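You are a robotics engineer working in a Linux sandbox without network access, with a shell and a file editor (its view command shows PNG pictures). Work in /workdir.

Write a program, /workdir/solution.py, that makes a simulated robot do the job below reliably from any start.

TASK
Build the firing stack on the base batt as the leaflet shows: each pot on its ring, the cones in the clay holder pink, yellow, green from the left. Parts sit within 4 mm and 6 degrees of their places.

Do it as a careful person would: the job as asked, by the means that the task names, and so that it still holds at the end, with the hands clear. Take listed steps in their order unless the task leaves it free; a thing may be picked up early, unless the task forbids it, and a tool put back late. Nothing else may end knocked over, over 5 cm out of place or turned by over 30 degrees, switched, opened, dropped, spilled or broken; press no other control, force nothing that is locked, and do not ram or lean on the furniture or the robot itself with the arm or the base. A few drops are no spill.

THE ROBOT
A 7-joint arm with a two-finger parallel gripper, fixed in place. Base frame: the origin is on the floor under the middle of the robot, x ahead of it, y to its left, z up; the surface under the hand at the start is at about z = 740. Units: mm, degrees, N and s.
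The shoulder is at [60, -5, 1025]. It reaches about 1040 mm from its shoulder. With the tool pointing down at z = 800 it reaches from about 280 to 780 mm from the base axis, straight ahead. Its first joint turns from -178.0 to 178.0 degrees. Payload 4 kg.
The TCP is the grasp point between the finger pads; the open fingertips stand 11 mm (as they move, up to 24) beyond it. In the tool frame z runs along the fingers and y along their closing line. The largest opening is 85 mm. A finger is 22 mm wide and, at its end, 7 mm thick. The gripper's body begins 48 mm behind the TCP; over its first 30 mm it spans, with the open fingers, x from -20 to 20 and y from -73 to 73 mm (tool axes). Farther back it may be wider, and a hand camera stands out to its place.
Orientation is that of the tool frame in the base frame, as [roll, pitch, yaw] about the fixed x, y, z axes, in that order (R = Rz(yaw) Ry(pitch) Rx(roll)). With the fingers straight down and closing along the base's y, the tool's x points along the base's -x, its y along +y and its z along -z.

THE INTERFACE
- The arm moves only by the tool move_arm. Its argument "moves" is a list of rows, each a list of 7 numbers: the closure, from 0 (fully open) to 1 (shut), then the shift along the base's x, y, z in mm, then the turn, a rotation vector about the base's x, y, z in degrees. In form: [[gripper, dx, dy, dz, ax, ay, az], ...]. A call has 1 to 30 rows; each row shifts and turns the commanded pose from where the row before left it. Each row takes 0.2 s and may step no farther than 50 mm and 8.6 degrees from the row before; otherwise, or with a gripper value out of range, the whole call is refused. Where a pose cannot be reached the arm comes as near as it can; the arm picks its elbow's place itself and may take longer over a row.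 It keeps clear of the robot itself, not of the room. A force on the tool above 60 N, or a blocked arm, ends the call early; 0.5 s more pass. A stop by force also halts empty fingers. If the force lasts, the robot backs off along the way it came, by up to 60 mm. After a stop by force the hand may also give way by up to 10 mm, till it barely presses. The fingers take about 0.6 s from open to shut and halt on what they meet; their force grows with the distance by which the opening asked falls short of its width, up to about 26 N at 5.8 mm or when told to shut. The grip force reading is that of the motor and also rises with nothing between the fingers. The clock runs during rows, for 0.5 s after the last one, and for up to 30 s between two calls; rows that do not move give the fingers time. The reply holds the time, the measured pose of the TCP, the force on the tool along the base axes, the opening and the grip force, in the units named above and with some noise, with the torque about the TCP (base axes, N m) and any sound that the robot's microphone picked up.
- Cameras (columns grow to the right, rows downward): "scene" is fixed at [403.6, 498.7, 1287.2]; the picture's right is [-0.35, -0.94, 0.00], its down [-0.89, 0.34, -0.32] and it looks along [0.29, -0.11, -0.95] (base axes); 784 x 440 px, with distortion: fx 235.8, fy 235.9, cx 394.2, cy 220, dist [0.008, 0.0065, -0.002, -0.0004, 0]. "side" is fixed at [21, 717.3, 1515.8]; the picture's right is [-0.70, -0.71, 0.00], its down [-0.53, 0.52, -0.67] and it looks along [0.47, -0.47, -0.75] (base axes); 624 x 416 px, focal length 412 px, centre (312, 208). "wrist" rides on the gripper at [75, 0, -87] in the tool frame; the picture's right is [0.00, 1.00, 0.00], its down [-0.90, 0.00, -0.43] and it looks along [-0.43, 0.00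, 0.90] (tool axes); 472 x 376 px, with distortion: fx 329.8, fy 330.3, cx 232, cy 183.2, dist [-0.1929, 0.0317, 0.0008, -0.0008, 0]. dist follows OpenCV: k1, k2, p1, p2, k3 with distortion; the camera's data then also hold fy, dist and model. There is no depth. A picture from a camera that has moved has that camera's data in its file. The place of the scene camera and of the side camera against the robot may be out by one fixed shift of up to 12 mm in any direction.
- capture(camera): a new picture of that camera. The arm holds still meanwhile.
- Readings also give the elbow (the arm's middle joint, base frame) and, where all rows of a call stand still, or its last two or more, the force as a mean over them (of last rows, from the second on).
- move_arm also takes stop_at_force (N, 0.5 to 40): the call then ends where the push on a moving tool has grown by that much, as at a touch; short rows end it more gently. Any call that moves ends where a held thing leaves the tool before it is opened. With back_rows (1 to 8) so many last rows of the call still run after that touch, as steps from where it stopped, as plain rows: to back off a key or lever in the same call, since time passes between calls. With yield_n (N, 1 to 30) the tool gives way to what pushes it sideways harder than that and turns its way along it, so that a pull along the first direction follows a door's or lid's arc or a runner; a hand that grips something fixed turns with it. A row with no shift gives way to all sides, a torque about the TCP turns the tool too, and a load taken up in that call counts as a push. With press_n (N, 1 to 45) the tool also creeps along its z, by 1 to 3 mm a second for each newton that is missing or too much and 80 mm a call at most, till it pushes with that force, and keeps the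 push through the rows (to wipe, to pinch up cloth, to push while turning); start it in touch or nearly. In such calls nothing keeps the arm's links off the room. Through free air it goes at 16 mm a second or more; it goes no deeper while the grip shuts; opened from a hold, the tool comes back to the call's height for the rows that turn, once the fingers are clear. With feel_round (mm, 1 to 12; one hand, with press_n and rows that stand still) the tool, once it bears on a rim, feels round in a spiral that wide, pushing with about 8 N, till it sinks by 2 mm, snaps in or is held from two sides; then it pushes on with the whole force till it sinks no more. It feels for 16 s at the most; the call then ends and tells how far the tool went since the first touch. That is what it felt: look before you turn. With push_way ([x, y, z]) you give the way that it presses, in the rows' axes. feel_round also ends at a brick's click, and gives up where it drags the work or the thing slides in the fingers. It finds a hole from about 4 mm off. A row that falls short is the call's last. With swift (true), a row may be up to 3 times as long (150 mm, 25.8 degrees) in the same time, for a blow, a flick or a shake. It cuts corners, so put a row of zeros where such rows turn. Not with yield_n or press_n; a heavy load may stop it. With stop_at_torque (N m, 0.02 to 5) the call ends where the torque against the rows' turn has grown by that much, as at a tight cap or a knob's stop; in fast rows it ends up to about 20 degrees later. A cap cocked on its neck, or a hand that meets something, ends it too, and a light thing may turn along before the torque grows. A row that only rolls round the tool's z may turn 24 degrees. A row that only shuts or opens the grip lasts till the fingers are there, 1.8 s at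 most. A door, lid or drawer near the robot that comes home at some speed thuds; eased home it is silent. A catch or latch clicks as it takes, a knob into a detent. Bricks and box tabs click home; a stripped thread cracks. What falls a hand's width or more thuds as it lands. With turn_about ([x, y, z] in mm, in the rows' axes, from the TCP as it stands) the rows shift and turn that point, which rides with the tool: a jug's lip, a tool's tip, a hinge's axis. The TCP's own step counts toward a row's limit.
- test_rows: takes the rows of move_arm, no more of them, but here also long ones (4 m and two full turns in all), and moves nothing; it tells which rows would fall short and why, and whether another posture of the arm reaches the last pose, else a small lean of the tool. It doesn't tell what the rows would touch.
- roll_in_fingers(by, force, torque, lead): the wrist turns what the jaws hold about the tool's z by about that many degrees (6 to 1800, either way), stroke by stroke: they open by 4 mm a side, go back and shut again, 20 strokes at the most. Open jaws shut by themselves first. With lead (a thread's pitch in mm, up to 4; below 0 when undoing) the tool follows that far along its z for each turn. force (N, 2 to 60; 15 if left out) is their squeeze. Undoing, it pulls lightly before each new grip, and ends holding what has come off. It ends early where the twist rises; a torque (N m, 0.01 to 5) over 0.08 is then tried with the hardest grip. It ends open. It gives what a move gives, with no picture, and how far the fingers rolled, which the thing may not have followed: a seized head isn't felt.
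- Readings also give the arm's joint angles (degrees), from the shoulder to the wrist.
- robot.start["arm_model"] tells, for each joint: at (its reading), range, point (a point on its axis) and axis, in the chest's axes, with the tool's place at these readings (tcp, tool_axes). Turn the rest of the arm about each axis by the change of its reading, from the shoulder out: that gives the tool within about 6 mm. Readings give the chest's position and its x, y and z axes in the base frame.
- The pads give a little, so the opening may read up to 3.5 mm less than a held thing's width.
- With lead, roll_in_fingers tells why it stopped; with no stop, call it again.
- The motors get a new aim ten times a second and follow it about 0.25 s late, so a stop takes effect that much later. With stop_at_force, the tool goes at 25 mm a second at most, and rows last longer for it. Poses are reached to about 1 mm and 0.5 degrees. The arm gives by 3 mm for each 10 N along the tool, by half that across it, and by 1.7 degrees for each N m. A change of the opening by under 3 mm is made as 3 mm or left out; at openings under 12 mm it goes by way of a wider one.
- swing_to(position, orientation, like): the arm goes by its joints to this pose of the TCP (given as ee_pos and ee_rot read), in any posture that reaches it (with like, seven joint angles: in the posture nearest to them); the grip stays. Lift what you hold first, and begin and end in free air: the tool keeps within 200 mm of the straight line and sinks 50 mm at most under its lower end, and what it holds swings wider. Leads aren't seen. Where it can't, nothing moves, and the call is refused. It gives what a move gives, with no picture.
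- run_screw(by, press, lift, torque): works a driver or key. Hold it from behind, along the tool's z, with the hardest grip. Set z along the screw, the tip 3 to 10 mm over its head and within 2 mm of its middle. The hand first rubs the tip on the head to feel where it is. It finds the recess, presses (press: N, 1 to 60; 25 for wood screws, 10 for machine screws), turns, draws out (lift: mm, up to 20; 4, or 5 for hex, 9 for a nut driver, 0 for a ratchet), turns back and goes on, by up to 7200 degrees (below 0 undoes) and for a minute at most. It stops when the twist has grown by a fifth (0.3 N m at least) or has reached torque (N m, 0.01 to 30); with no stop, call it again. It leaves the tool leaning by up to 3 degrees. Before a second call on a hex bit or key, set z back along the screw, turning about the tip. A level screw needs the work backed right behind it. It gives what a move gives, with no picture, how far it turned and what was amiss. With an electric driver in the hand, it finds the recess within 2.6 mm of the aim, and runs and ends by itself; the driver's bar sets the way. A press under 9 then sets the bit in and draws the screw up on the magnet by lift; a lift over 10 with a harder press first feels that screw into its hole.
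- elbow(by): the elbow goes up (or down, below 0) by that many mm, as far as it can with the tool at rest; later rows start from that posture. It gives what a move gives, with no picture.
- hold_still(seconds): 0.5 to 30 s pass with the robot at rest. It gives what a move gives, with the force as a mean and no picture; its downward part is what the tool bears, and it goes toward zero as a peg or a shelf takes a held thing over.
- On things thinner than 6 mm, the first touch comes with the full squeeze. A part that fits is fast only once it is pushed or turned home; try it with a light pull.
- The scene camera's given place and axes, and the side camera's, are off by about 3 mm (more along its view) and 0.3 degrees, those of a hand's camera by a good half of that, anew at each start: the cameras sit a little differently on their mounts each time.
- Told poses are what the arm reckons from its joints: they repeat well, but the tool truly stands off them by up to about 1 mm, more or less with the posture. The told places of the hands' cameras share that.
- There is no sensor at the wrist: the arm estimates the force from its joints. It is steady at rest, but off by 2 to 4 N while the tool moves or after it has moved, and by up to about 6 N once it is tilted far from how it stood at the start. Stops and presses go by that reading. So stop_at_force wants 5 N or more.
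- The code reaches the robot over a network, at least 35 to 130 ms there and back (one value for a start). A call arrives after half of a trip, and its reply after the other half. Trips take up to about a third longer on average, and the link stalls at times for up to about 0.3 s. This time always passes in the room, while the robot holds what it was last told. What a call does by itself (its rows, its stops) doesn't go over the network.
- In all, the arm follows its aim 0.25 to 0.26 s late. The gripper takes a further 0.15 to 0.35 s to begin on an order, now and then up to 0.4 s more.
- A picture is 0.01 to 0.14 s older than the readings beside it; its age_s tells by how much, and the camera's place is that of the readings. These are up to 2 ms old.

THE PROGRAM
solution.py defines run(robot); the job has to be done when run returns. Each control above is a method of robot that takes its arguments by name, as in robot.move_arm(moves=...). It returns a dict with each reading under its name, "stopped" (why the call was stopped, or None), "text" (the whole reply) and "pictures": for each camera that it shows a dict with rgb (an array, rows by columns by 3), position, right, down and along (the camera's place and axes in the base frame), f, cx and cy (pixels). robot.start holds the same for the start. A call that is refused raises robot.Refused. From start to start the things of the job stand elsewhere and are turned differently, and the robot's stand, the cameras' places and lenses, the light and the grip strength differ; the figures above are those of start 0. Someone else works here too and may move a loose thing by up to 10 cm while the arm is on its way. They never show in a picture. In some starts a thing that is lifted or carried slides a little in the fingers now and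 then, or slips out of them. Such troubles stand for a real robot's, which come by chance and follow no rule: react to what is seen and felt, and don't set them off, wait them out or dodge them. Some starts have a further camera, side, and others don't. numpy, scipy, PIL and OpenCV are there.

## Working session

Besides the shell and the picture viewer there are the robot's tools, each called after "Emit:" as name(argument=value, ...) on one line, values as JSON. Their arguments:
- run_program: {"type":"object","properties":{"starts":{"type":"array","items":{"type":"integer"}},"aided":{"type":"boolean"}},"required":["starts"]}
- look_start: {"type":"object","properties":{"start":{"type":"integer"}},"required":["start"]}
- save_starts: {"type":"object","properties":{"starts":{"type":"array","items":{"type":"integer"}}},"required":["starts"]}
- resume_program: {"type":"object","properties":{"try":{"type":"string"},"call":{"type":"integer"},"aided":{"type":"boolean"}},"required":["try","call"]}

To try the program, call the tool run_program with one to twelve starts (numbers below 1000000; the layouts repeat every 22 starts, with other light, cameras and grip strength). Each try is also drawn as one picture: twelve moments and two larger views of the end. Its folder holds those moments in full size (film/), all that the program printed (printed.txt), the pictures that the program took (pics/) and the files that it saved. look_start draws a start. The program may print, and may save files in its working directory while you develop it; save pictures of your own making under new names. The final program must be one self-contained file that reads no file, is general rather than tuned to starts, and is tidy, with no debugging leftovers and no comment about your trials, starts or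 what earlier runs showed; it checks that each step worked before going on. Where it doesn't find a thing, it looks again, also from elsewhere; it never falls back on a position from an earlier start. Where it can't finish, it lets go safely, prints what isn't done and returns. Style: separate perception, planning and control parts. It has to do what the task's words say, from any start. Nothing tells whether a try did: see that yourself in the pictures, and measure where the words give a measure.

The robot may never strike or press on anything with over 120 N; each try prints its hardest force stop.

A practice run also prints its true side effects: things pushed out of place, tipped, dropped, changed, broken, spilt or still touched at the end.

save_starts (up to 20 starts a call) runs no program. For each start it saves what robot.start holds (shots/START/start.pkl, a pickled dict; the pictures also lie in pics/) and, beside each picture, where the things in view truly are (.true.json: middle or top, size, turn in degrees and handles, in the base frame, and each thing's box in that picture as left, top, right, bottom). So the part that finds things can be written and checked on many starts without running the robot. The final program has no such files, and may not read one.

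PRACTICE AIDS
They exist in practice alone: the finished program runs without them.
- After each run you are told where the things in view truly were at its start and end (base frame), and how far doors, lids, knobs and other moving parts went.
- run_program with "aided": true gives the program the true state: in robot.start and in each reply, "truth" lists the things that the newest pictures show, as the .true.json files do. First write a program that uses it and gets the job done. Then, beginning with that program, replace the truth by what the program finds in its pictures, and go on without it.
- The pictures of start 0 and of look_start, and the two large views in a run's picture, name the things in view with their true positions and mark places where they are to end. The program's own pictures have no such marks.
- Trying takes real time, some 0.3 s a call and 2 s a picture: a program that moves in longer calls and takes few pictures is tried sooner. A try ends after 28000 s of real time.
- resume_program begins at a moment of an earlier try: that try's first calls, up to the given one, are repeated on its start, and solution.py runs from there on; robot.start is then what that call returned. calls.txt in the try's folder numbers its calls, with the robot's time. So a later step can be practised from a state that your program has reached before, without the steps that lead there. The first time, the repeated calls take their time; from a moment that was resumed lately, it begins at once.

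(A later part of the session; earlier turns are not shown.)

View /workdir/v/a.png

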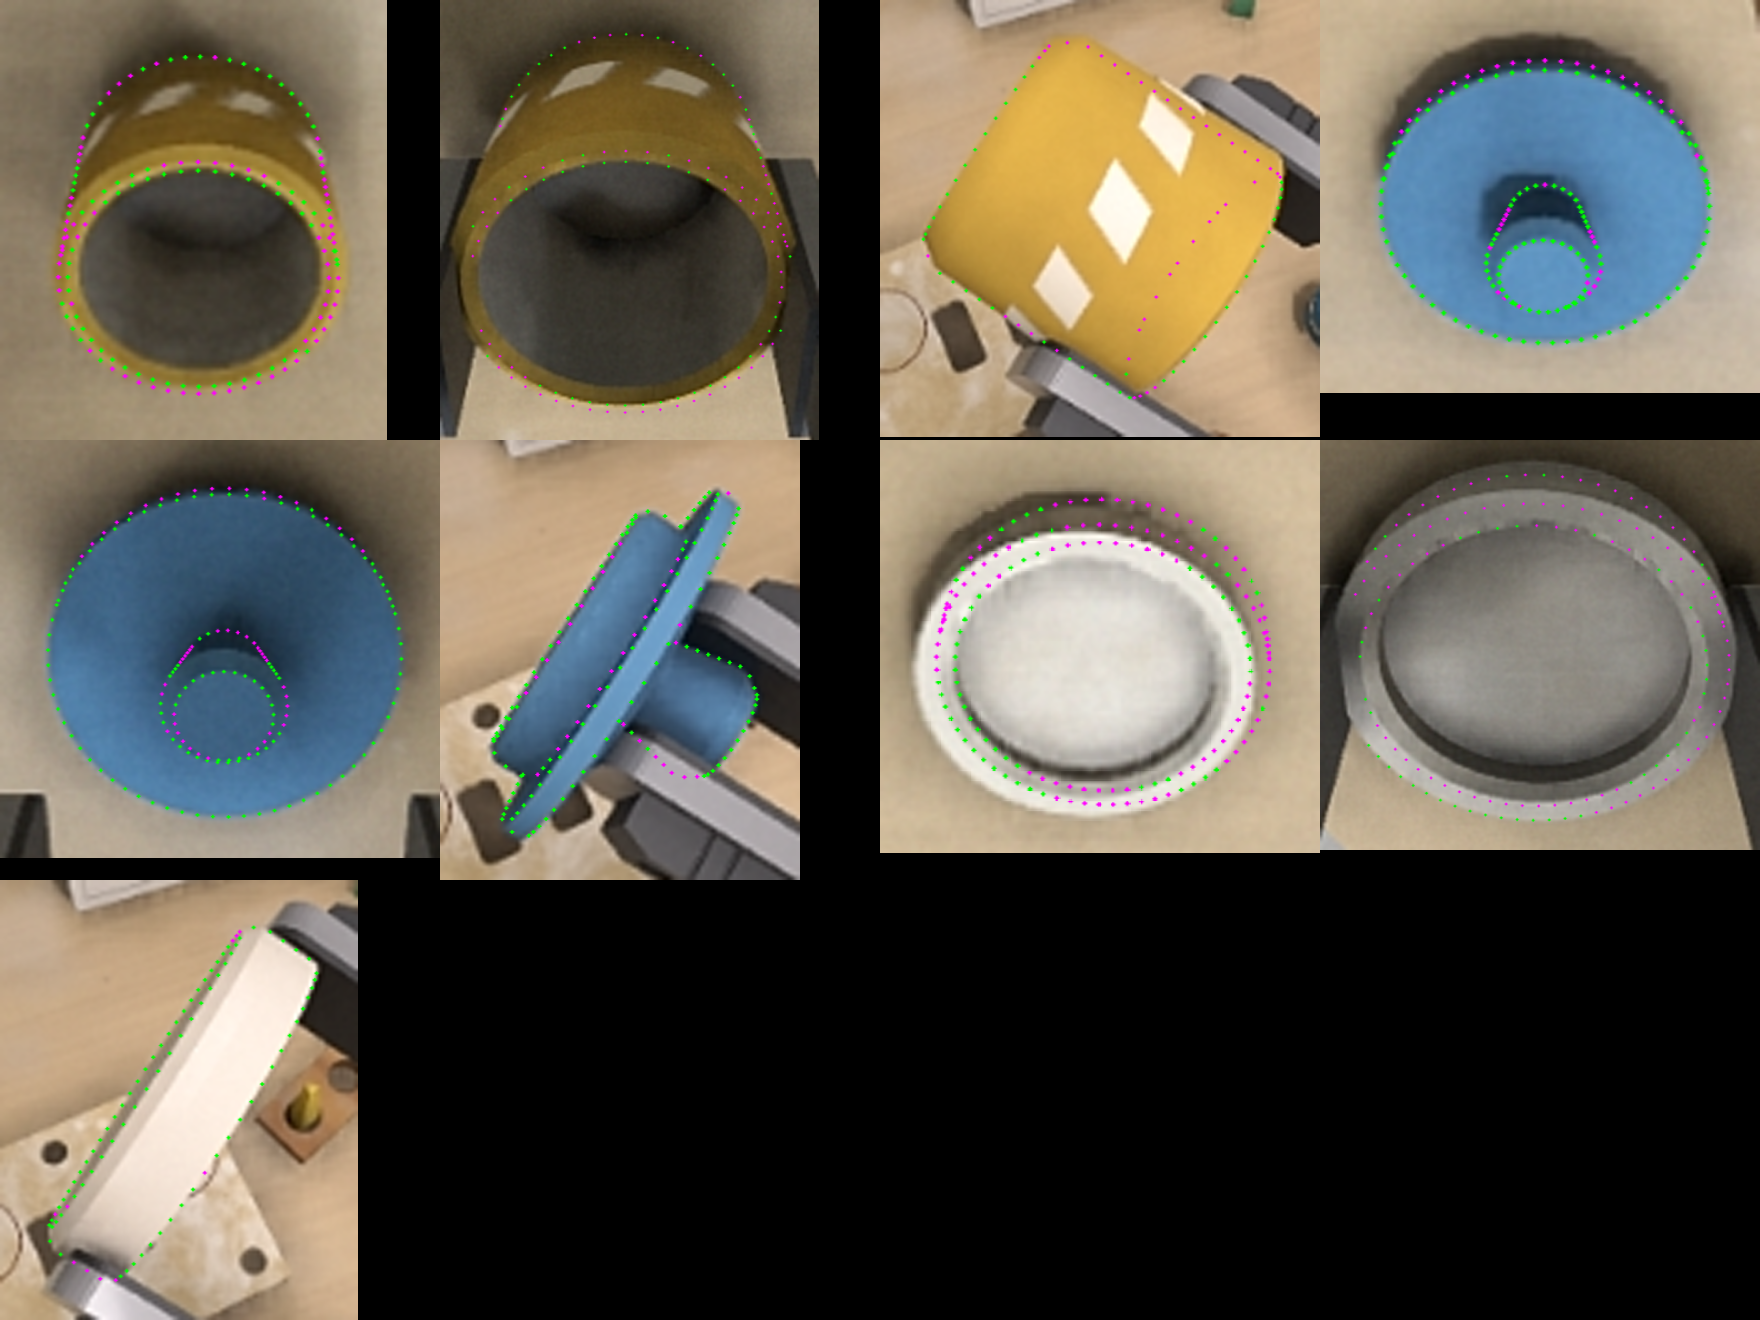

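```bash
cd /workdir && ls && ls src runs v | head -80 && cat src/a_geometry.py
```

```text
core0.py
dev.py
geo.py
main_explore.py
p_flat.pkl
pics
runs
sheet.py
shots
solution.py
src
start0
t1.py
t2.py
v
runs:
002_start1
003_start0
004_start0
005_start0
006_start0

src:
a_geometry.py

v:
a.png
b.png
c.png
scenes0.png
scenes1.png
wrists.png
"""Builds the firing stack on the base batt, part by part, as the leaflet shows.

Every part has a small solid model. Perception fits these models to the hand camera's pictures,
planning picks grasps and paths that the arm reaches without touching anything, and control
carries each part over, feels it home and looks whether it sits right. Units: mm, degrees, N.
"""
import itertools

import cv2
import numpy as np
from scipy.spatial.transform import Rotation

# ======================================================================================
# Geometry
# ======================================================================================

UP = np.array([0.0, 0.0, 1.0])


def pose(position=(0, 0, 0), turn=(0, 0, 0)):
    """A 4x4 transform from a position and a rotation vector."""
    matrix = np.eye(4)
    matrix[:3, :3] = cv2.Rodrigues(np.radians(np.array(turn, float)))[0]
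    matrix[:3, 3] = position
    return matrix


def upright(x, y, z, yaw=0.0):
    return pose((x, y, z), (0, 0, yaw))


def inverse(matrix):
    result = np.eye(4)
    result[:3, :3] = matrix[:3, :3].T
    result[:3, 3] = -matrix[:3, :3].T @ matrix[:3, 3]
    return result


def apply(matrix, points):
    return np.asarray(points, float) @ matrix[:3, :3].T + matrix[:3, 3]


def shifted(matrix, shift):
    result = matrix.copy()
    result[:3, 3] += shift
    return result


def turn_of(matrix):
    return Rotation.from_matrix(matrix[:3, :3]).as_rotvec(degrees=True)


def yaw_of(matrix):
    return np.degrees(np.arctan2(matrix[1, 0], matrix[0, 0]))


def angle_between(a, b):
    return np.degrees(np.arccos(np.clip(np.dot(a, b), -1, 1)))


def tilt_of(matrix):
    return angle_between(matrix[:3, 2], UP)


def wrap(angle, period=360.0):
    return (angle + period / 2) % period - period / 2


def unit(vectors):
    return vectors / np.maximum(np.linalg.norm(vectors, axis=-1, keepdims=True), 1e-9)


def heading(yaw):
    return np.array([np.cos(np.radians(yaw)), np.sin(np.radians(yaw)), 0.0])


def rectangle(width, depth, chamfer=0.0):
    x, y, c = width / 2, depth / 2, chamfer
    if not c:
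        return np.array([(x, -y), (x, y), (-x, y), (-x, -y)], float)
    return np.array([(x, c - y), (x, y - c), (x - c, y), (c - x, y),
                     (-x, y - c), (-x, c - y), (c - x, -y), (x - c, -y)], float)


TRIANGLE = np.array([heading(a)[:2] for a in (90, 210, 330)]) / np.sqrt(3)  # side 1, tip to +y


def edge_samples(points, tangents, first, second, painted=False):
    """Rows of: point, direction, the normals of the two faces that meet there, painted flag."""
    count = len(points)
    columns = [np.broadcast_to(c, (count, 3)) for c in (points, tangents, first, second)]
    return np.column_stack(columns + [np.full(count, float(painted))])


class Loft:
    """A convex outline (a unit circle if None) that is scaled along z by (z, scale) levels."""

    def __init__(self, levels, outline=None, at=(0, 0), spacing=2.5):
        self.z, self.scale = np.array(levels, float).T
        self.outline, self.at, self.spacing = outline, np.array([*at, 0.0]), spacing
        self.slopes = np.diff(self.scale) / np.maximum(np.diff(self.z), 1e-6)
        if outline is not None:
            self.sides = np.roll(outline, -1, 0) - outline
            self.normals = unit(self.sides[:, ::-1] * (1, -1))
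            self.offsets = (self.normals * outline).sum(1)

    def gap(self, points):
        """Roughly the distance of each point from the solid; below zero inside."""
        local = points - self.at
        z = local[..., 2]
        scale = np.interp(z, self.z, self.scale)
        if self.outline is None:
            side = np.hypot(local[..., 0], local[..., 1]) - scale
        else:
            side = (local[..., :2] @ self.normals.T - scale[..., None] * self.offsets).max(-1)
        end = np.maximum(self.z[0] - z, z - self.z[-1])
        return np.where((side > 0) & (end > 0), np.hypot(side, end), np.maximum(side, end))

    def ring(self, level):
        """Points round one level, their outward directions and their unscaled offsets."""
        scale = self.scale[level]
        if self.outline is None:
            count = max(16, int(2 * np.pi * scale / self.spacing))
            outward = np.array([heading(a)[:2] for a in np.arange(count) * 360 / count])
            flat, offsets = outward * scale, np.ones(count)
        else:
            counts = np.round(np.linalg.norm(self.sides, axis=1) * scale / self.spacing).astype(int)
            side = np.repeat(np.arange(len(counts)), counts)
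            along = np.concatenate([(np.arange(n) + 0.5) / max(n, 1) for n in counts])
            flat = (self.outline[side] + self.sides[side] * along[:, None]) * scale
            outward, offsets = self.normals[side], self.offsets[side]
        points = np.column_stack([flat, np.full(len(flat), self.z[level])]) + self.at
        return points, np.column_stack([outward, np.zeros(len(flat))]), offsets

    def wall(self, band, outward, offsets):
        """Normals of the wall between two levels, or of an end face."""
        if band < 0 or band >= len(self.slopes):
            return -UP if band < 0 else UP
        return unit(outward - np.multiply.outer(offsets, UP) * self.slopes[band])

    def heights(self, band):
        count = int(round((self.z[band + 1] - self.z[band]) / self.spacing))
        return self.z[band] + (np.arange(count) + 0.5) / max(count, 1) * np.diff(self.z)[band]

    def edges(self):
        found = []
        for level in range(len(self.z)):
            points, outward, offsets = self.ring(level)
            found.append(edge_samples(points, np.cross(UP, outward), self.wall(level - 1, outward, offsets),
                                      self.wall(level, outward, offsets)))
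        if self.outline is not None:
            normals = np.column_stack([self.normals, np.zeros(len(self.normals))])
            for band, corner in itertools.product(range(len(self.slopes)), range(len(normals))):
                walls = self.wall(band, normals, self.offsets)
                found.append(self.rib(band, self.outline[corner], walls[corner - 1], walls[corner]))
        return np.vstack(found)

    def rib(self, band, direction, first, second):
        z = self.heights(band)
        points = np.column_stack([np.outer(np.interp(z, self.z, self.scale), direction), z]) + self.at
        return edge_samples(points, unit(np.append(direction * self.slopes[band], 1.0)), first, second)

    def limbs(self, eye):
        """Where the line of sight grazes a round wall."""
        found = [np.zeros((0, 13))]
        if self.outline is not None:
            return found[0]
        local = eye - self.at
        for band, slope in enumerate(self.slopes):
            cosine = (self.scale[band] + slope * (local[2] - self.z[band])) / (np.hypot(*local[:2]) + 1e-9)
            if abs(cosine) < 0.98:
                for sign in (1, -1):
                    outward = heading(np.degrees(np.arctan2(local[1], local[0]) + sign * np.arccos(cosine)))
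                    normal, sight = self.wall(band, outward, 1.0), 0.2 * unit(local)
                    found.append(self.rib(band, outward[:2], normal + sight, normal - sight))
        return np.vstack(found)

    def mouth(self, painted=False):
        """The top rim, as the edge of a hollow or as a painted line."""
        points, outward, _ = self.ring(-1)
        return edge_samples(points, np.cross(UP, outward), UP, UP if painted else -outward, painted)


class Shape:
    """Solids less hollows, with painted lines; the origin is the middle of the underside."""

    def __init__(self, solids, hollows=(), lines=()):
        self.solids, self.hollows = solids, hollows
        self.fixed = np.vstack([s.edges() for s in solids] + [h.mouth() for h in hollows]
                               + [line.mouth(painted=True) for line in lines])
        self.surface = np.vstack([s.edges()[:, :3] for s in solids])
        self.height = self.surface[:, 2].max()
        self.radius = np.linalg.norm(self.surface[:, :2], axis=1).max()
        self.middle = np.array([0, 0, self.height / 2])
        self.bound = np.linalg.norm(self.surface - self.middle, axis=1).max()

    def gap(self, points):
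        gap = np.min([s.gap(points) for s in self.solids], axis=0)
        for hollow in self.hollows:
            depth = np.minimum(points[..., 2], (hollow.z[0] + hollow.z[-1]) / 2)
            gap = np.maximum(gap, -hollow.gap(np.concatenate([points[..., :2], depth[..., None]], -1)))
        return gap

    def hides(self, points, eye):
        """Which of the points (in the shape's frame) this shape hides from the eye."""
        sight = unit(eye - points)
        nearest = ((self.middle - points) * sight).sum(1)
        miss = np.linalg.norm(points + sight * nearest[:, None] - self.middle, axis=1)
        close = (miss < self.bound) & (nearest > -self.bound)
        hidden = np.zeros(len(points), bool)
        if close.any():
            first = np.maximum(nearest[close] - self.bound, 0)
            steps = first[:, None] + 1.5 + np.arange(0, 2 * self.bound, 2.5)
            rays = points[close, None] + sight[close, None] * steps[..., None]
            hidden[close] = (self.gap(rays) < -0.3).any(1)
        return hidden

    def outline(self, eye):
        """The edge samples that show from the eye, and which of them bound the silhouette."""
        samples = np.vstack([self.fixed] + [s.limbs(eye) for s in self.solids])
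        sight = unit(eye - samples[:, :3])
        first, second = ((samples[:, i:i + 3] * sight).sum(1) > 0 for i in (6, 9))
        sharp = (samples[:, 6:9] * samples[:, 9:12]).sum(1) < 0.6
        silhouette = first != second
        shows = silhouette | (first & (sharp | (samples[:, 12] > 0)))
        shows &= np.abs((samples[:, 3:6] * sight).sum(1)) < 0.97
        samples, silhouette = samples[shows], silhouette[shows]
        free = ~self.hides(samples[:, :3], eye)
        return samples[free], silhouette[free]
```

```bash
cd /workdir && cat core0.py && cat dev.py && cat geo.py sheet.py
```

```text
exec(open('/workdir/src/a_geometry.py').read())
import pickle
MOUNT=pose((75,0,-87)); MOUNT[:3,:3]=np.array([[0,1,0],[-.9026,0,-.4305],[-.4305,0,.9026]]).T
u,_,vt=np.linalg.svd(MOUNT[:3,:3]); MOUNT[:3,:3]=u@vt
def finger_reach(w): return 24.5-57.15+np.sqrt(57.15**2-((w-12)/2)**2)
def hand_boxes(w):
    tip=finger_reach(w); h=w/2; B=[]
    for s in (1,-1):
        for x,y0,y1,z0,z1 in ((11.5,h-.3,h+8,tip-38.5,tip+.3),(14,h+6,h+16,tip-45,tip-4),(20,h-1.5,h+34,tip-80,tip-36)):
            B.append(((-x,min(s*y0,s*y1),z0),(x,max(s*y0,s*y1),z1)))
    return np.array(B)
class View:
    def __init__(s,p,width=85):
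        s.rgb=p['rgb']; s.f=np.array([p['f'],p.get('fy',p['f'])]); s.c=np.array([p['cx'],p['cy']]); s.dist=np.array(p.get('dist',[0]*5),float)
        s.told=pose(p['position']); R=np.array([p['right'],p['down'],p['along']]).T; u,_,vt=np.linalg.svd(R); s.told[:3,:3]=u@vt
        s.width=width; s.img=cv2.GaussianBlur(s.rgb.astype(np.float32),(0,0),.7); s.size=np.array(s.rgb.shape[1::-1])
    def pixels(s,q):
        z=np.maximum(q[...,2],1); x,y=q[...,0]/z,q[...,1]/z; r=np.minimum(x*x+y*y,2.0); k1,k2,p1,p2,k3=s.dist; g=1+r*(k1+r*(k2+r*k3))
        return np.stack([x*g+2*p1*x*y+p2*(r+2*x*x),y*g+p1*(r+2*y*y)+2*p2*x*y],-1)*s.f+s.c
    def hidden(s,q):
        if s.width is None: return np.zeros(len(q),bool)
        e=MOUNT[:3,3]; d=q@MOUNT[:3,:3].T; B=hand_boxes(s.width)+np.array([[-1.5]*3,[1.5]*3])
        t=(B[None]-e)/np.where(np.abs(d)<1e-9,1e-9,d)[:,None,None]
        a,b=t.min(2).max(-1),t.max(2).min(-1)
        return ((a<b)&(a<1)).any(1)
def sample(img,uv):
    return cv2.remap(img,uv[...,0].astype(np.float32),uv[...,1].astype(np.float32),cv2.INTER_CUBIC,borderMode=cv2.BORDER_REPLICATE)
def match(v,shape,T,reach):
    "T: part in camera frame"
    S,sil=shape.outline(inverse(T)[:3,3]); q=apply(T,S[:,:3]); uv=v.pixels(q)
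    ok=(uv>3).all(1)&(uv<v.size-4).all(1)&~v.hidden(q)&(q[:,2]>20); S,sil,q,uv=S[ok],sil[ok],q[ok],uv[ok]
    if not len(S): return None
    t=unit(v.pixels(q+.1*S[:,3:6]@T[:3,:3].T)-uv); n=t[:,::-1]*(1,-1)
    k=np.arange(-reach-2,reach+2.01,.5)
    pr=sum(sample(v.img,uv[:,None]+n[:,None]*k[None,:,None]+t[:,None]*o) for o in (-1,0,1))/3
    step=np.linalg.norm(pr[:,5:-3]-pr[:,3:-5],axis=-1); L=pr.mean(-1); ridge=np.maximum((L[:,:-8]+L[:,8:])/2-L[:,4:-4],0)
    r=np.where(S[:,12:13]>0,ridge,step); k=k[4:-4]
    pk=(r[:,1:-1]>=r[:,:-2])&(r[:,1:-1]>r[:,2:]); i=np.argmax(r[:,1:-1]*pk*np.exp(-.5*(k[1:-1]/reach)**2),1)+1; j=np.arange(len(S))
    a,b,c=r[j,i-1],r[j,i],r[j,i+1]; off=k[i]+.25*(a-c)/np.minimum(a-2*b+c,-1e-6); w=np.clip((b-3)/12,0,1)*pk.any(1)
    off=np.where(w>0,off,0)
    return dict(S=S,sil=sil,uv=uv,n=n,target=uv+n*off[:,None],w=w,off=off,keep=ok)
def draw(v,shape,T,scale=4,m=None,margin=12):
    m=m or match(v,shape,T,2)
    if m is None: return np.zeros((10,10,3),np.uint8)
    lo=np.maximum(m['uv'].min(0)-margin,0).astype(int); hi=np.minimum(m['uv'].max(0)+margin,v.size).astype(int)
    im=cv2.resize(v.rgb[lo[1]:hi[1],lo[0]:hi[0]],None,fx=scale,fy=scale,interpolation=cv2.INTER_CUBIC)
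    for p,w,o in zip(m['uv'],m['w'],m['off']):
        c=((p-lo+.5)*scale-.5)*16; cv2.circle(im,(int(c[0]),int(c[1])),24,(0,255,0) if w>.3 and abs(o)<.7 else (255,0,255),-1,cv2.LINE_AA,4)
    return im
def adjust(place,sig,reaches,x=None,ret=False):
    sig=np.array(sig,float); x=np.zeros(len(sig)) if x is None else x
    for reach in reaches:
        items=place(x); M=[match(v,s,T,reach) for v,s,T in items]
        def res(x): return np.concatenate([((v.pixels(apply(T,m['S'][:,:3]))-m['target'])*m['n']).sum(1) for (v,s,T),m in zip(place(x),M) if m])
        r0=res(x); J=np.stack([(res(x+np.eye(len(x))[i]*.01)-r0)/.01 for i in range(len(x))],1); w0=np.concatenate([m['w'] for m in M if m]); d=np.zeros(len(x))
        for it in range(5):
            r=r0+J@d; c=reach*(1 if it==0 else .3); w=w0/(1+(r/c)**2)**2; A=J.T@(J*w[:,None])+np.diag(1/sig**2); d=-np.linalg.solve(A,J.T@(w*r0)+x/sig**2)
        x=x+d
    r=r0+J@d
    return x,np.sqrt((w*r*r).sum()/w.sum()),np.mean((np.abs(r)<1)*w0),M
from scipy.spatial import cKDTree
def shapefit(place,P,reaches=(4,3,2,2,1.5),quiet=False):
    "P: dict name->(value,sigma); place(dict)->items"
    names=list(P); x0=np.array([P[k][0] for k in names],float); sig=np.array([P[k][1] for k in names],float); x=x0.copy()
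    f=lambda x: place(dict(zip(names,x)))
    def allsamples(s,T): return np.vstack([s.fixed]+[l.limbs(inverse(T)[:3,3]) for l in s.solids])
    for reach in reaches:
        items=f(x); M=[match(v,s,T,reach) for v,s,T in items]
        def res(x,idx=None):
            out=[]
            for k,((v,s,T),m) in enumerate(zip(f(x),M)):
                if m is None: continue
                A=allsamples(s,T); key=lambda S:np.c_[S[:,:3],S[:,3:6]*5,S[:,6:12]*2]
                j=cKDTree(key(A)).query(key(m['S']))[1]; p=A[j,:3]; p=p+A[j,3:6]*((m['S'][:,:3]-p)*A[j,3:6]).sum(1)[:,None]
                out.append(((v.pixels(apply(T,p))-m['target'])*m['n']).sum(1))
            return np.concatenate(out)
        r0=res(x); J=np.stack([(res(x+np.eye(len(x))[i]*.03)-r0)/.03 for i in range(len(x))],1); w0=np.concatenate([m['w'] for m in M if m]); d=np.zeros(len(x))
        for it in range(6):
            r=r0+J@d; c=reach*(1 if it==0 else .4); w=w0/(1+(r/c)**2)**2; A=J.T@(J*w[:,None])+np.diag(1/sig**2); d=-np.linalg.solve(A,J.T@(w*r0)+(x-x0)/sig**2)
        x=x+d
    r=r0+J@d; sd=np.sqrt(np.diag(np.linalg.inv(A)))
    if not quiet: print('rms',round(np.sqrt((w*r*r).sum()/w.sum()),3),' '.join(f'{k}={a:.2f}({b:.2f})' for k,a,b in zip(names,x,sd)))
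    return dict(zip(names,x))
import numpy as np, pickle
from scipy.spatial.transform import Rotation as Rot
CAM=np.array([75.,0,-87]); 
def down(yaw): return Rot.from_euler('z',yaw,degrees=True).as_matrix()@np.diag([-1.,1,-1])
class Arm:
    def __init__(s,robot):
        s.r=robot; s.last=robot.start; s.p=np.array(s.last['ee_pos'],float); s.R=Rot.from_euler('xyz',s.last['ee_rot'],degrees=True).as_matrix(); s.g=0.; s.log=[]
    def go(s,p=None,R=None,g=None,step=45,astep=8,hold=0,**kw):
        p=s.p if p is None else np.array(p,float); R=s.R if R is None else R
        s.p=np.array(s.last['ee_pos'],float); s.R=Rot.from_euler('xyz',s.last['ee_rot'],degrees=True).as_matrix()
        if g is not None: s.g=g
        rv=Rot.from_matrix(R@s.R.T).as_rotvec(degrees=True); d=p-s.p
        n=int(max(1,np.ceil(np.linalg.norm(d)/step),np.ceil(np.linalg.norm(rv)/astep)))
        rows=[[s.g,*(d/n),*(rv/n)]]*n+[[s.g,0,0,0,0,0,0]]*hold
        for i in range(0,len(rows),30):
            s.last=s.r.move_arm(moves=[[float(x) for x in r] for r in rows[i:i+30]],**kw)
            if s.last['stopped']: break
        s.p,s.R=p,R
        if s.last['stopped']:
            s.p=np.array(s.last['ee_pos'],float); s.R=Rot.from_euler('xyz',s.last['ee_rot'],degrees=True).as_matrix()
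        return s.last
    def snap(s,tag='',cam='wrist'):
        o=s.r.capture(camera=cam); o['last']={k:v for k,v in s.last.items() if k!='pictures'}; s.log.append((tag,o)); return o
    def view(s,target,yaw,pitch,dist):
        "pitch: camera's angle from straight down"
        R=Rot.from_euler('z',yaw,degrees=True).as_matrix()@Rot.from_euler('y',-(pitch-25.5),degrees=True).as_matrix()@np.diag([-1.,1,-1])
        al=R@np.array([-.4305,0,.9026]); c=np.array(target)-al*dist
        return c-R@CAM,R
    def save(s,n='log.pkl'): pickle.dump(s.log,open(n,'wb'))
    def swing(s,p,R,like=None):
        kw={} if like is None else dict(like=like)
        s.last=s.r.swing_to(position=[float(x) for x in p],orientation=[float(x) for x in Rot.from_matrix(R).as_euler('xyz',degrees=True)],**kw); s.p=np.array(p,float); s.R=R
    def pr(s,tag=''):
        o=s.last; print(tag,o['t'],o['ee_pos'],o['ee_rot'],o['ft_force'],o['width'],o['gripper_force'],bool(o['stopped']))
import numpy as np, cv2, json, pickle
def K(p): return np.array([[p['f'],0,p['cx']],[0,p.get('fy',p['f']),p['cy']],[0,0,1.]])
def D(p): return np.array(p.get('dist',[0,0,0,0,0]),float)
def Rc(p): return np.array([p['right'],p['down'],p['along']],float)
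def ray(p,uv):
    n=cv2.undistortPoints(np.array(uv,float).reshape(-1,1,2),K(p),D(p)).reshape(-1,2)
    d=np.c_[n,np.ones(len(n))]@Rc(p); return d/np.linalg.norm(d,axis=1)[:,None]
def onz(p,uv,z):
    d=ray(p,uv); c=np.array(p['position']); return c+d*((z-c[2])/d[:,2])[:,None]
def proj(p,P):
    q=(np.array(P,float).reshape(-1,3)-p['position'])@Rc(p).T
    return cv2.projectPoints(q,np.zeros(3),np.zeros(3),K(p),D(p))[0].reshape(-1,2)
def tri(obs):
    A=np.zeros((3,3));b=np.zeros(3)
    for p,uv in obs:
        d=ray(p,uv)[0];M=np.eye(3)-np.outer(d,d);A+=M;b+=M@np.array(p['position'])
    return np.linalg.solve(A,b)
def start(s): return pickle.load(open(f'shots/{s}/start.pkl','rb'))
def truth(s): return json.load(open(f'shots/{s}/pics/000_scene.true.json'))['things']
def ortho(p,c,yaw,z,hw,hh,res):
    xs=np.arange(-hw,hw+1e-6,res); ys=np.arange(hh,-hh-1e-6,-res); X,Y=np.meshgrid(xs,ys); a=np.radians(yaw)
    P=np.stack([c[0]+X*np.cos(a)-Y*np.sin(a),c[1]+X*np.sin(a)+Y*np.cos(a),X*0+z],-1).reshape(-1,3)
    uv=proj(p,P).reshape(*X.shape,2).astype(np.float32)
    return cv2.remap(p['rgb'],uv[...,0],uv[...,1],cv2.INTER_CUBIC)
def grid(im,hw,hh,res,step=10):
    im=im.copy()
    for x in np.arange(-(hw//step)*step,hw+1,step):
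        u=int(round((x+hw)/res)); im[::4,min(u,im.shape[1]-1)]=(0,0,255) if x else (255,0,0)
    for y in np.arange(-(hh//step)*step,hh+1,step):
        v=int(round((hh-y)/res)); im[min(v,im.shape[0]-1),::4]=(0,0,255) if y else (255,0,0)
    return im
import cv2,numpy as np,pickle,sys
def sheet(ims,out,cols=4,scale=1,labels=None):
    ims=[cv2.resize(np.ascontiguousarray(i),None,fx=scale,fy=scale,interpolation=cv2.INTER_CUBIC if scale>1 else cv2.INTER_AREA) for i in ims]
    h=max(i.shape[0] for i in ims); w=max(i.shape[1] for i in ims)
    ims=[cv2.copyMakeBorder(i,0,h-i.shape[0],0,w-i.shape[1],0) for i in ims]
    if labels:
        for i,l in zip(ims,labels): cv2.putText(i,str(l),(4,16),0,.5,(0,0,0),3); cv2.putText(i,str(l),(4,16),0,.5,(255,255,255),1)
    while len(ims)%cols: ims.append(np.zeros_like(ims[0]))
    cv2.imwrite(out,np.vstack([np.hstack(ims[i:i+cols]) for i in range(0,len(ims),cols)])[:,:,::-1])
```

```bash
cd /workdir && cat t2.py && cat main_explore.py | head -60 && ls runs/* | head -70 && cat shots/0/pics/000_scene.true.json | head -c 2500
```

```text
exec(open('core0.py').read()); from sheet import sheet
import sys
np.set_printoptions(suppress=True,precision=2,linewidth=160)
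V=[View(o['pictures']['wrist']) for t,o in pickle.load(open('runs/004_start0/log.pkl','rb'))]
H={t:View(o['pictures']['wrist'],o['last']['width']) for t,o in pickle.load(open('runs/005_start0/log.pkl','rb'))}
Sc={t:(View(o['pictures']['scene'],None),o['last']) for t,o in pickle.load(open('runs/006_start0/log.pkl','rb'))}
C=pose([.33,-.36,-2.26],[-.12,.23,-.12]); out=[]
def job(name,build,P,xy,views,yaw=0,side=None,zs=0,fy=False):
    if len(sys.argv)>1 and name not in sys.argv: return
    P=dict(P); P.update(X=(xy[0]+1,3),Y=(xy[1],3),A=(yaw,3 if fy else .001))
    for i in range(len(views)):
        for a in 'xyz': P[f'_{a}{i}']=(0,.3)
    sv=[]
    if side:
        sv=[Sc[side+'_17'],Sc[side+'_55']]
        for a,v0 in zip('xyz',(0,0,0)): P['_s'+a]=(v0,6)
        for a in 'abc': P['_s'+a]=(0,1)
    def place(p):
        S=build(p); it=[(v,S,inverse(v.told@C)@upright(p['X']+p[f'_x{i}'],p['Y']+p[f'_y{i}'],739.4+p[f'_z{i}'],p['A'])) for i,v in enumerate(views)]
        for v,d in sv:
            T=pose(d['ee_pos']); T[:3,:3]=Rotation.from_euler('xyz',d['ee_rot'],degrees=True).as_matrix()
            it.append((v,S,pose([p['_sx']+SO[0],p['_sy']+SO[1],p['_sz']+SO[2]])@inverse(v.told)@T@pose((0,0,zs),(0,180,0))@upright(0,0,0,-90 if fy else 0)@pose((0,0,0),[p['_sa'],p['_sb'],p['_sc']])))
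        return it
    p=shapefit(place,P,(3,3,2,2,2,1.5),quiet=True)
    print(name,' '.join(f'{k}={v:.2f}' for k,v in p.items() if not k.startswith('_') or k[1]=='s'))
    it=place(p)
    for v,s,T in ([it[1],it[len(views)-1]]+it[len(views):][:1]): 
        im=draw(v,s,T,4); k=440/max(im.shape[:2]); out.append(cv2.resize(im,None,fx=k,fy=k,interpolation=cv2.INTER_AREA))
SO=(-.1,-4.6,6)
def G(**k): return {a:(b,1.) for a,b in k.items()}
job('bowl',lambda p:Shape([Loft([(0,p['r0']),(p['z1'],p['r1']),(p['z2'],p['r2']),(p['h'],p['r3'])])],[Loft([(8,p['ri']),(p['h'],p['ri'])])]),G(r0=16,z1=4.5,r1=16.8,z2=16,r2=26,h=36,r3=27.5,ri=24.5),(408.6,-193),[V[i] for i in(18,19,20,15,16,17)]+[H['bowl_pre'],H['bowl_closed']],side='bowl',zs=32.5)
job('cup',lambda p:Shape([Loft([(0,p['r0']),(p['z1'],p['r1']),(p['h'],p['r3'])])],[Loft([(5,p['ri']),(p['h'],p['ri'])])]),G(r0=19,z1=4,r1=22,h=40,r3=23,ri=19),(601,-206),[V[i] for i in(21,22,23,8,9)]+[H['cup_pre'],H['cup_closed']],side='cup',zs=45.5)
job('jar',lambda p:Shape([Loft([(0,p['r0']),(p['z1'],p['r1']),(p['h'],p['r3'])])],[Loft([(5,p['ri']),(p['h'],p['ri'])])]),G(r0=23,z1=3.5,r1=26,h=42,r3=26,ri=22),(451,286),[V[i] for i in(27,28,29,2,3,40,41)]+[H['jar_pre'],H['jar_closed']])
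job('vase',lambda p:Shape([Loft([(0,p['r0']),(p['z1'],p['r1']),(p['z2'],p['r2']),(p['z3'],p['r3']),(p['h'],p['r4'])])],[Loft([(5,p['ri']),(p['h'],p['ri'])])]),G(r0=18.5,z1=13,r1=25,z2=43,r2=25,z3=54,r3=14,h=66,r4=14.8,ri=10.5),(406,-101),[V[i] for i in(15,16,17,18,19,24,25,26)],side='vase',zs=50.5)
prop=lambda p:Shape([Loft([(0,p['r']),(p['z1'],p['r'])]),Loft([(p['z1'],p['r2']),(p['z2'],p['r2']),(p['h'],p['r3'])],spacing=1.5)])
job('tall',prop,G(r=13.5,z1=80,r2=6.3,z2=92,h=94,r3=5),(399,419),[V[i] for i in(30,31,32,33,34,35)]+[H['tall_pre'],H['tall_closed']],side='tall',zs=72.5)
job('short',prop,G(r=13.5,z1=52,r2=6.3,z2=64,h=66,r3=5),(683,128),[V[i] for i in(12,13,14)]+[H['holder_pre'],H['cone_held']])
job('lid',lambda p:Shape([Loft([(0,p['r0']),(2,p['r1']),(p['z1'],p['r1'])]),Loft([(p['z1'],p['R']),(p['z2'],p['R'])]),Loft([(p['z2'],p['k0']),(p['z3'],p['k1']),(p['h'],p['k2'])],spacing=1.5)]),G(r0=18.5,r1=20,z1=7,R=27,z2=10.5,k0=7.5,z3=24,k1=8.8,h=27,k2=7),(326,456),[V[i] for i in(33,34,35,36,37,30,31)]+[H['lid_pre']],side='lid',zs=36.5)
job('dish',lambda p:Shape([Loft([(0,p['r0']),(p['z1'],p['r1']),(p['h'],p['r1'])])],[Loft([(3,p['ri']),(p['h'],p['ri'])])]),G(r0=26,z1=2.5,r1=28,h=11,ri=23.5),(312,581.5),[V[i] for i in(36,37,38,33,34)]+[H['dish_pre'],H['dish_closed']],side='dish',zs=22.5)
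job('cone',lambda p:Shape([Loft([(0,p['s0']),(p['z1'],p['s1']),(p['h'],p['s2'])],TRIANGLE,spacing=1.5)]),G(s0=19,z1=9,s1=19,h=58,s2=8),(706,244),[V[41],H['cone_pre'],H['cone_closed']],yaw=117,side='cone',zs=60.5,fy=True)
job('holder',lambda p:Shape([Loft([(0,1),(p['h'],1)],rectangle(p['w'],p['d']))],[Loft([(4,p['s']),(p['h'],p['s'])],TRIANGLE,at=(x*p['dx'],p['dy']),spacing=1.5) for x in(-1,0,1)]),G(h=14,w=96,d=32,s=21.5,dx=30,dy=-3),(598,121),[V[i] for i in(12,13,14,0,4,5)]+[H['holder_pre'],H['holder_closed']],yaw=-87,fy=True)
job('rack',lambda p:Shape([Loft([(0,1),(p['h'],1)],rectangle(p['w'],p['d']))],[Loft([(0,p['s']),(p['h'],p['s'])],at=(x*p['dx'],0),spacing=1.5) for x in(-1,0,1)]),G(h=12,w=124,d=44,s=12,dx=40),(581,324),[V[i] for i in(39,40,41,27,29)]+[H['cone_held']],yaw=-67,fy=True)
sheet(out,'v/a.png',cols=4)
def run(robot):
    a=Arm(robot)
    def raw(rows,tag,**kw):
        a.last=robot.move_arm(moves=rows,**kw); a.pr(tag)
    a.go([480,-250,950],down(90)); a.go([500,-200,860],down(150)); a.pr()
    Z=[0,0,0,0,0,0,0]
    for i in range(3): raw([Z],'zero')
    a.last=robot.hold_still(seconds=1); a.pr('hold')
    for i in range(6): raw([[0,.3,0,0,0,0,0]],'x+.3')
    for i in range(3): raw([[0,0,-.6,0,0,0,0]],'y-.6')
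    for i in range(3): raw([[0,0,0,0,.3,0,0]],'rx+.3')
    for i in range(3):
        raw([[0,0,0,40,0,0,0]],'z+40'); raw([[0,0,0,-40,0,0,0]],'z-40')
    for i in range(3):
        raw([[0,40,0,0,0,0,0]],'x+40'); raw([[0,-40,0,0,0,0,0]],'x-40')
    for i in range(3): raw([Z],'zero')
    for i in range(8): raw([[0,0,0,-3,0,0,0]],'z-3')
    for i in range(3): raw([[0,0,0,-2,0,0,0]]*4,'z-8 guarded',stop_at_force=6)
    a.go([480,-200,930],g=0)
    sc=robot.start['pictures']['scene']
    def show(tag,xy,z,yaw,pre,off):
        a.go([*xy,930],down(yaw),g=1-pre/85); a.go([*xy,z],step=30); a.go(g=1)
        a.go([*xy,930]);
        a.go([380,380,1000],down(220))
        c=sc['position']+sc['along']*125
        for el in (-30,17,55):
            az=np.radians(40); e=np.radians(el); zz=np.array([np.cos(az)*np.cos(e),np.sin(az)*np.cos(e),np.sin(e)]); y=np.array([np.sin(az),-np.cos(az),0]); R=np.c_[np.cross(y,zz),y,zz]
            a.go(c-zz*off,R); a.pr('  show')
            if el>0: a.snap(tag+f'_{el}','scene')
        a.go([430,430,1050],down(220)@Rot.from_euler('y',70,degrees=True).as_matrix()); a.pr('back')
        a.go([380,380,1000],down(220))
        a.go([*xy,930],down(yaw)); a.go([*xy,z+1]); a.go(g=1-pre/85); a.go([*xy,930]); a.save()
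    show('bowl',[409,-193],772,180,75,15)
    show('tall',[399,419],812,200,50,40)
    show('lid',[326,456],776,230,40,25)
    show('dish',[315,582],762,240,75,15)
    show('cone',[705,244],800,117+90,40,30)
    show('vase',[406,-101],790,180,75,25)
    show('cup',[599,-206],785,180,65,25)
runs/002_start1:
pics

runs/003_start0:
calls.txt
film
film.png
log.pkl
pics
printed.txt
solution.py

runs/004_start0:
calls.txt
film
film.png
log.pkl
pics
printed.txt
solution.py

runs/005_start0:
calls.txt
film
film.png
log.pkl
pics
printed.txt
solution.py

runs/006_start0:
calls.txt
film
film.png
log.pkl
pics
printed.txt
solution.py
{"time_s": 0.0, "things": [{"name": "base batt", "centre": [454.0, 137.0, 752.0], "size": [200.0, 150.0, 24.0], "yaw": -179.0, "tilt": 0, "foot_top_z": [740.0, 764.0], "box": [479, 174, 580, 270]}, {"name": "tall kiln prop", "centre": [385.0, 250.0, 787.0], "size": [27.0, 27.0, 94.0], "yaw": 96.0, "tilt": 0, "foot_top_z": [740.0, 834.0], "box": [492, 252, 521, 270]}, {"name": "tall kiln prop", "centre": [399.0, 419.0, 787.0], "size": [27.0, 27.0, 94.0], "yaw": 133.0, "tilt": 0, "foot_top_z": [740.0, 834.0], "box": [422, 276, 440, 291]}, {"name": "tall kiln prop", "centre": [331.0, 327.0, 787.0], "size": [27.0, 27.0, 94.0], "yaw": 175.0, "tilt": 0, "foot_top_z": [740.0, 834.0], "box": [473, 292, 500, 307]}, {"name": "short kiln prop", "centre": [683.0, 128.0, 773.0], "size": [27.0, 27.0, 66.0], "yaw": -43.0, "tilt": 0, "foot_top_z": [740.0, 806.0], "box": [479, 128, 497, 150]}, {"name": "short kiln prop", "centre": [369.0, -25.0, 773.0], "size": [27.0, 27.0, 66.0], "yaw": -177.0, "tilt": 0, "foot_top_z": [740.0, 806.0], "box": [597, 217, 631, 234]}, {"name": "short kiln prop", "centre": [297.0, -84.0, 773.0], "size": [27.0, 27.0, 66.0], "yaw": -41.0, "tilt":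 0, "foot_top_z": [740.0, 806.0], "box": [637, 236, 679, 254]}, {"name": "slotted shelf", "centre": [534.0, 516.0, 762.0], "size": [200.0, 150.0, 8.0], "yaw": -86.0, "tilt": 0, "foot_top_z": [758.0, 766.0], "box": [314, 198, 421, 293]}, {"name": "slotted shelf", "centre": [565.0, -55.0, 762.0], "size": [200.0, 150.0, 8.0], "yaw": -90.0, "tilt": 0, "foot_top_z": [758.0, 766.0], "box": [522, 119, 626, 193]}, {"name": "cone holder", "centre": [598.0, 121.0, 747.0], "size": [96.0, 32.0, 14.0], "yaw": -87.0, "tilt": 0, "foot_top_z": [740.0, 754.0], "box": [483, 157, 523, 182]}, {"name": "firing cone", "centre": [654.0, 77.0, 769.0], "size": [19.0, 16.0, 58.0], "yaw": -97.0, "tilt": 0, "foot_top_z": [740.0, 798.0], "box": [505, 133, 518, 151]}, {"name": "firing cone", "centre": [565.0, 361.0, 769.0], "size": [19.0, 16.0, 58.0], "yaw": -67.0, "tilt": 0, "foot_top_z": [740.0, 798.0], "box": [420, 202, 428, 216]}, {"name": "firing cone", "centre": [706.0, 244.0, 769.0], "size": [19.0, 16.0, 58.0], "yaw": 117.0, "tilt": 0, "foot_top_z": [740.0, 798.0], "box": [438, 137, 448, 154]}, {"name": "salt jar", "centre": [451.0, 286.0, 761.0], "size": [52.0, 52.0, 42.0], "yaw": -160.0, "tilt": 0, "foot_top_z": [740.0, 782.0], "box": [460, 228, 488, 253]}, {"name": "salt jar lid", "centre": [326.0, 456.0, 753.0], "size": [5
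```

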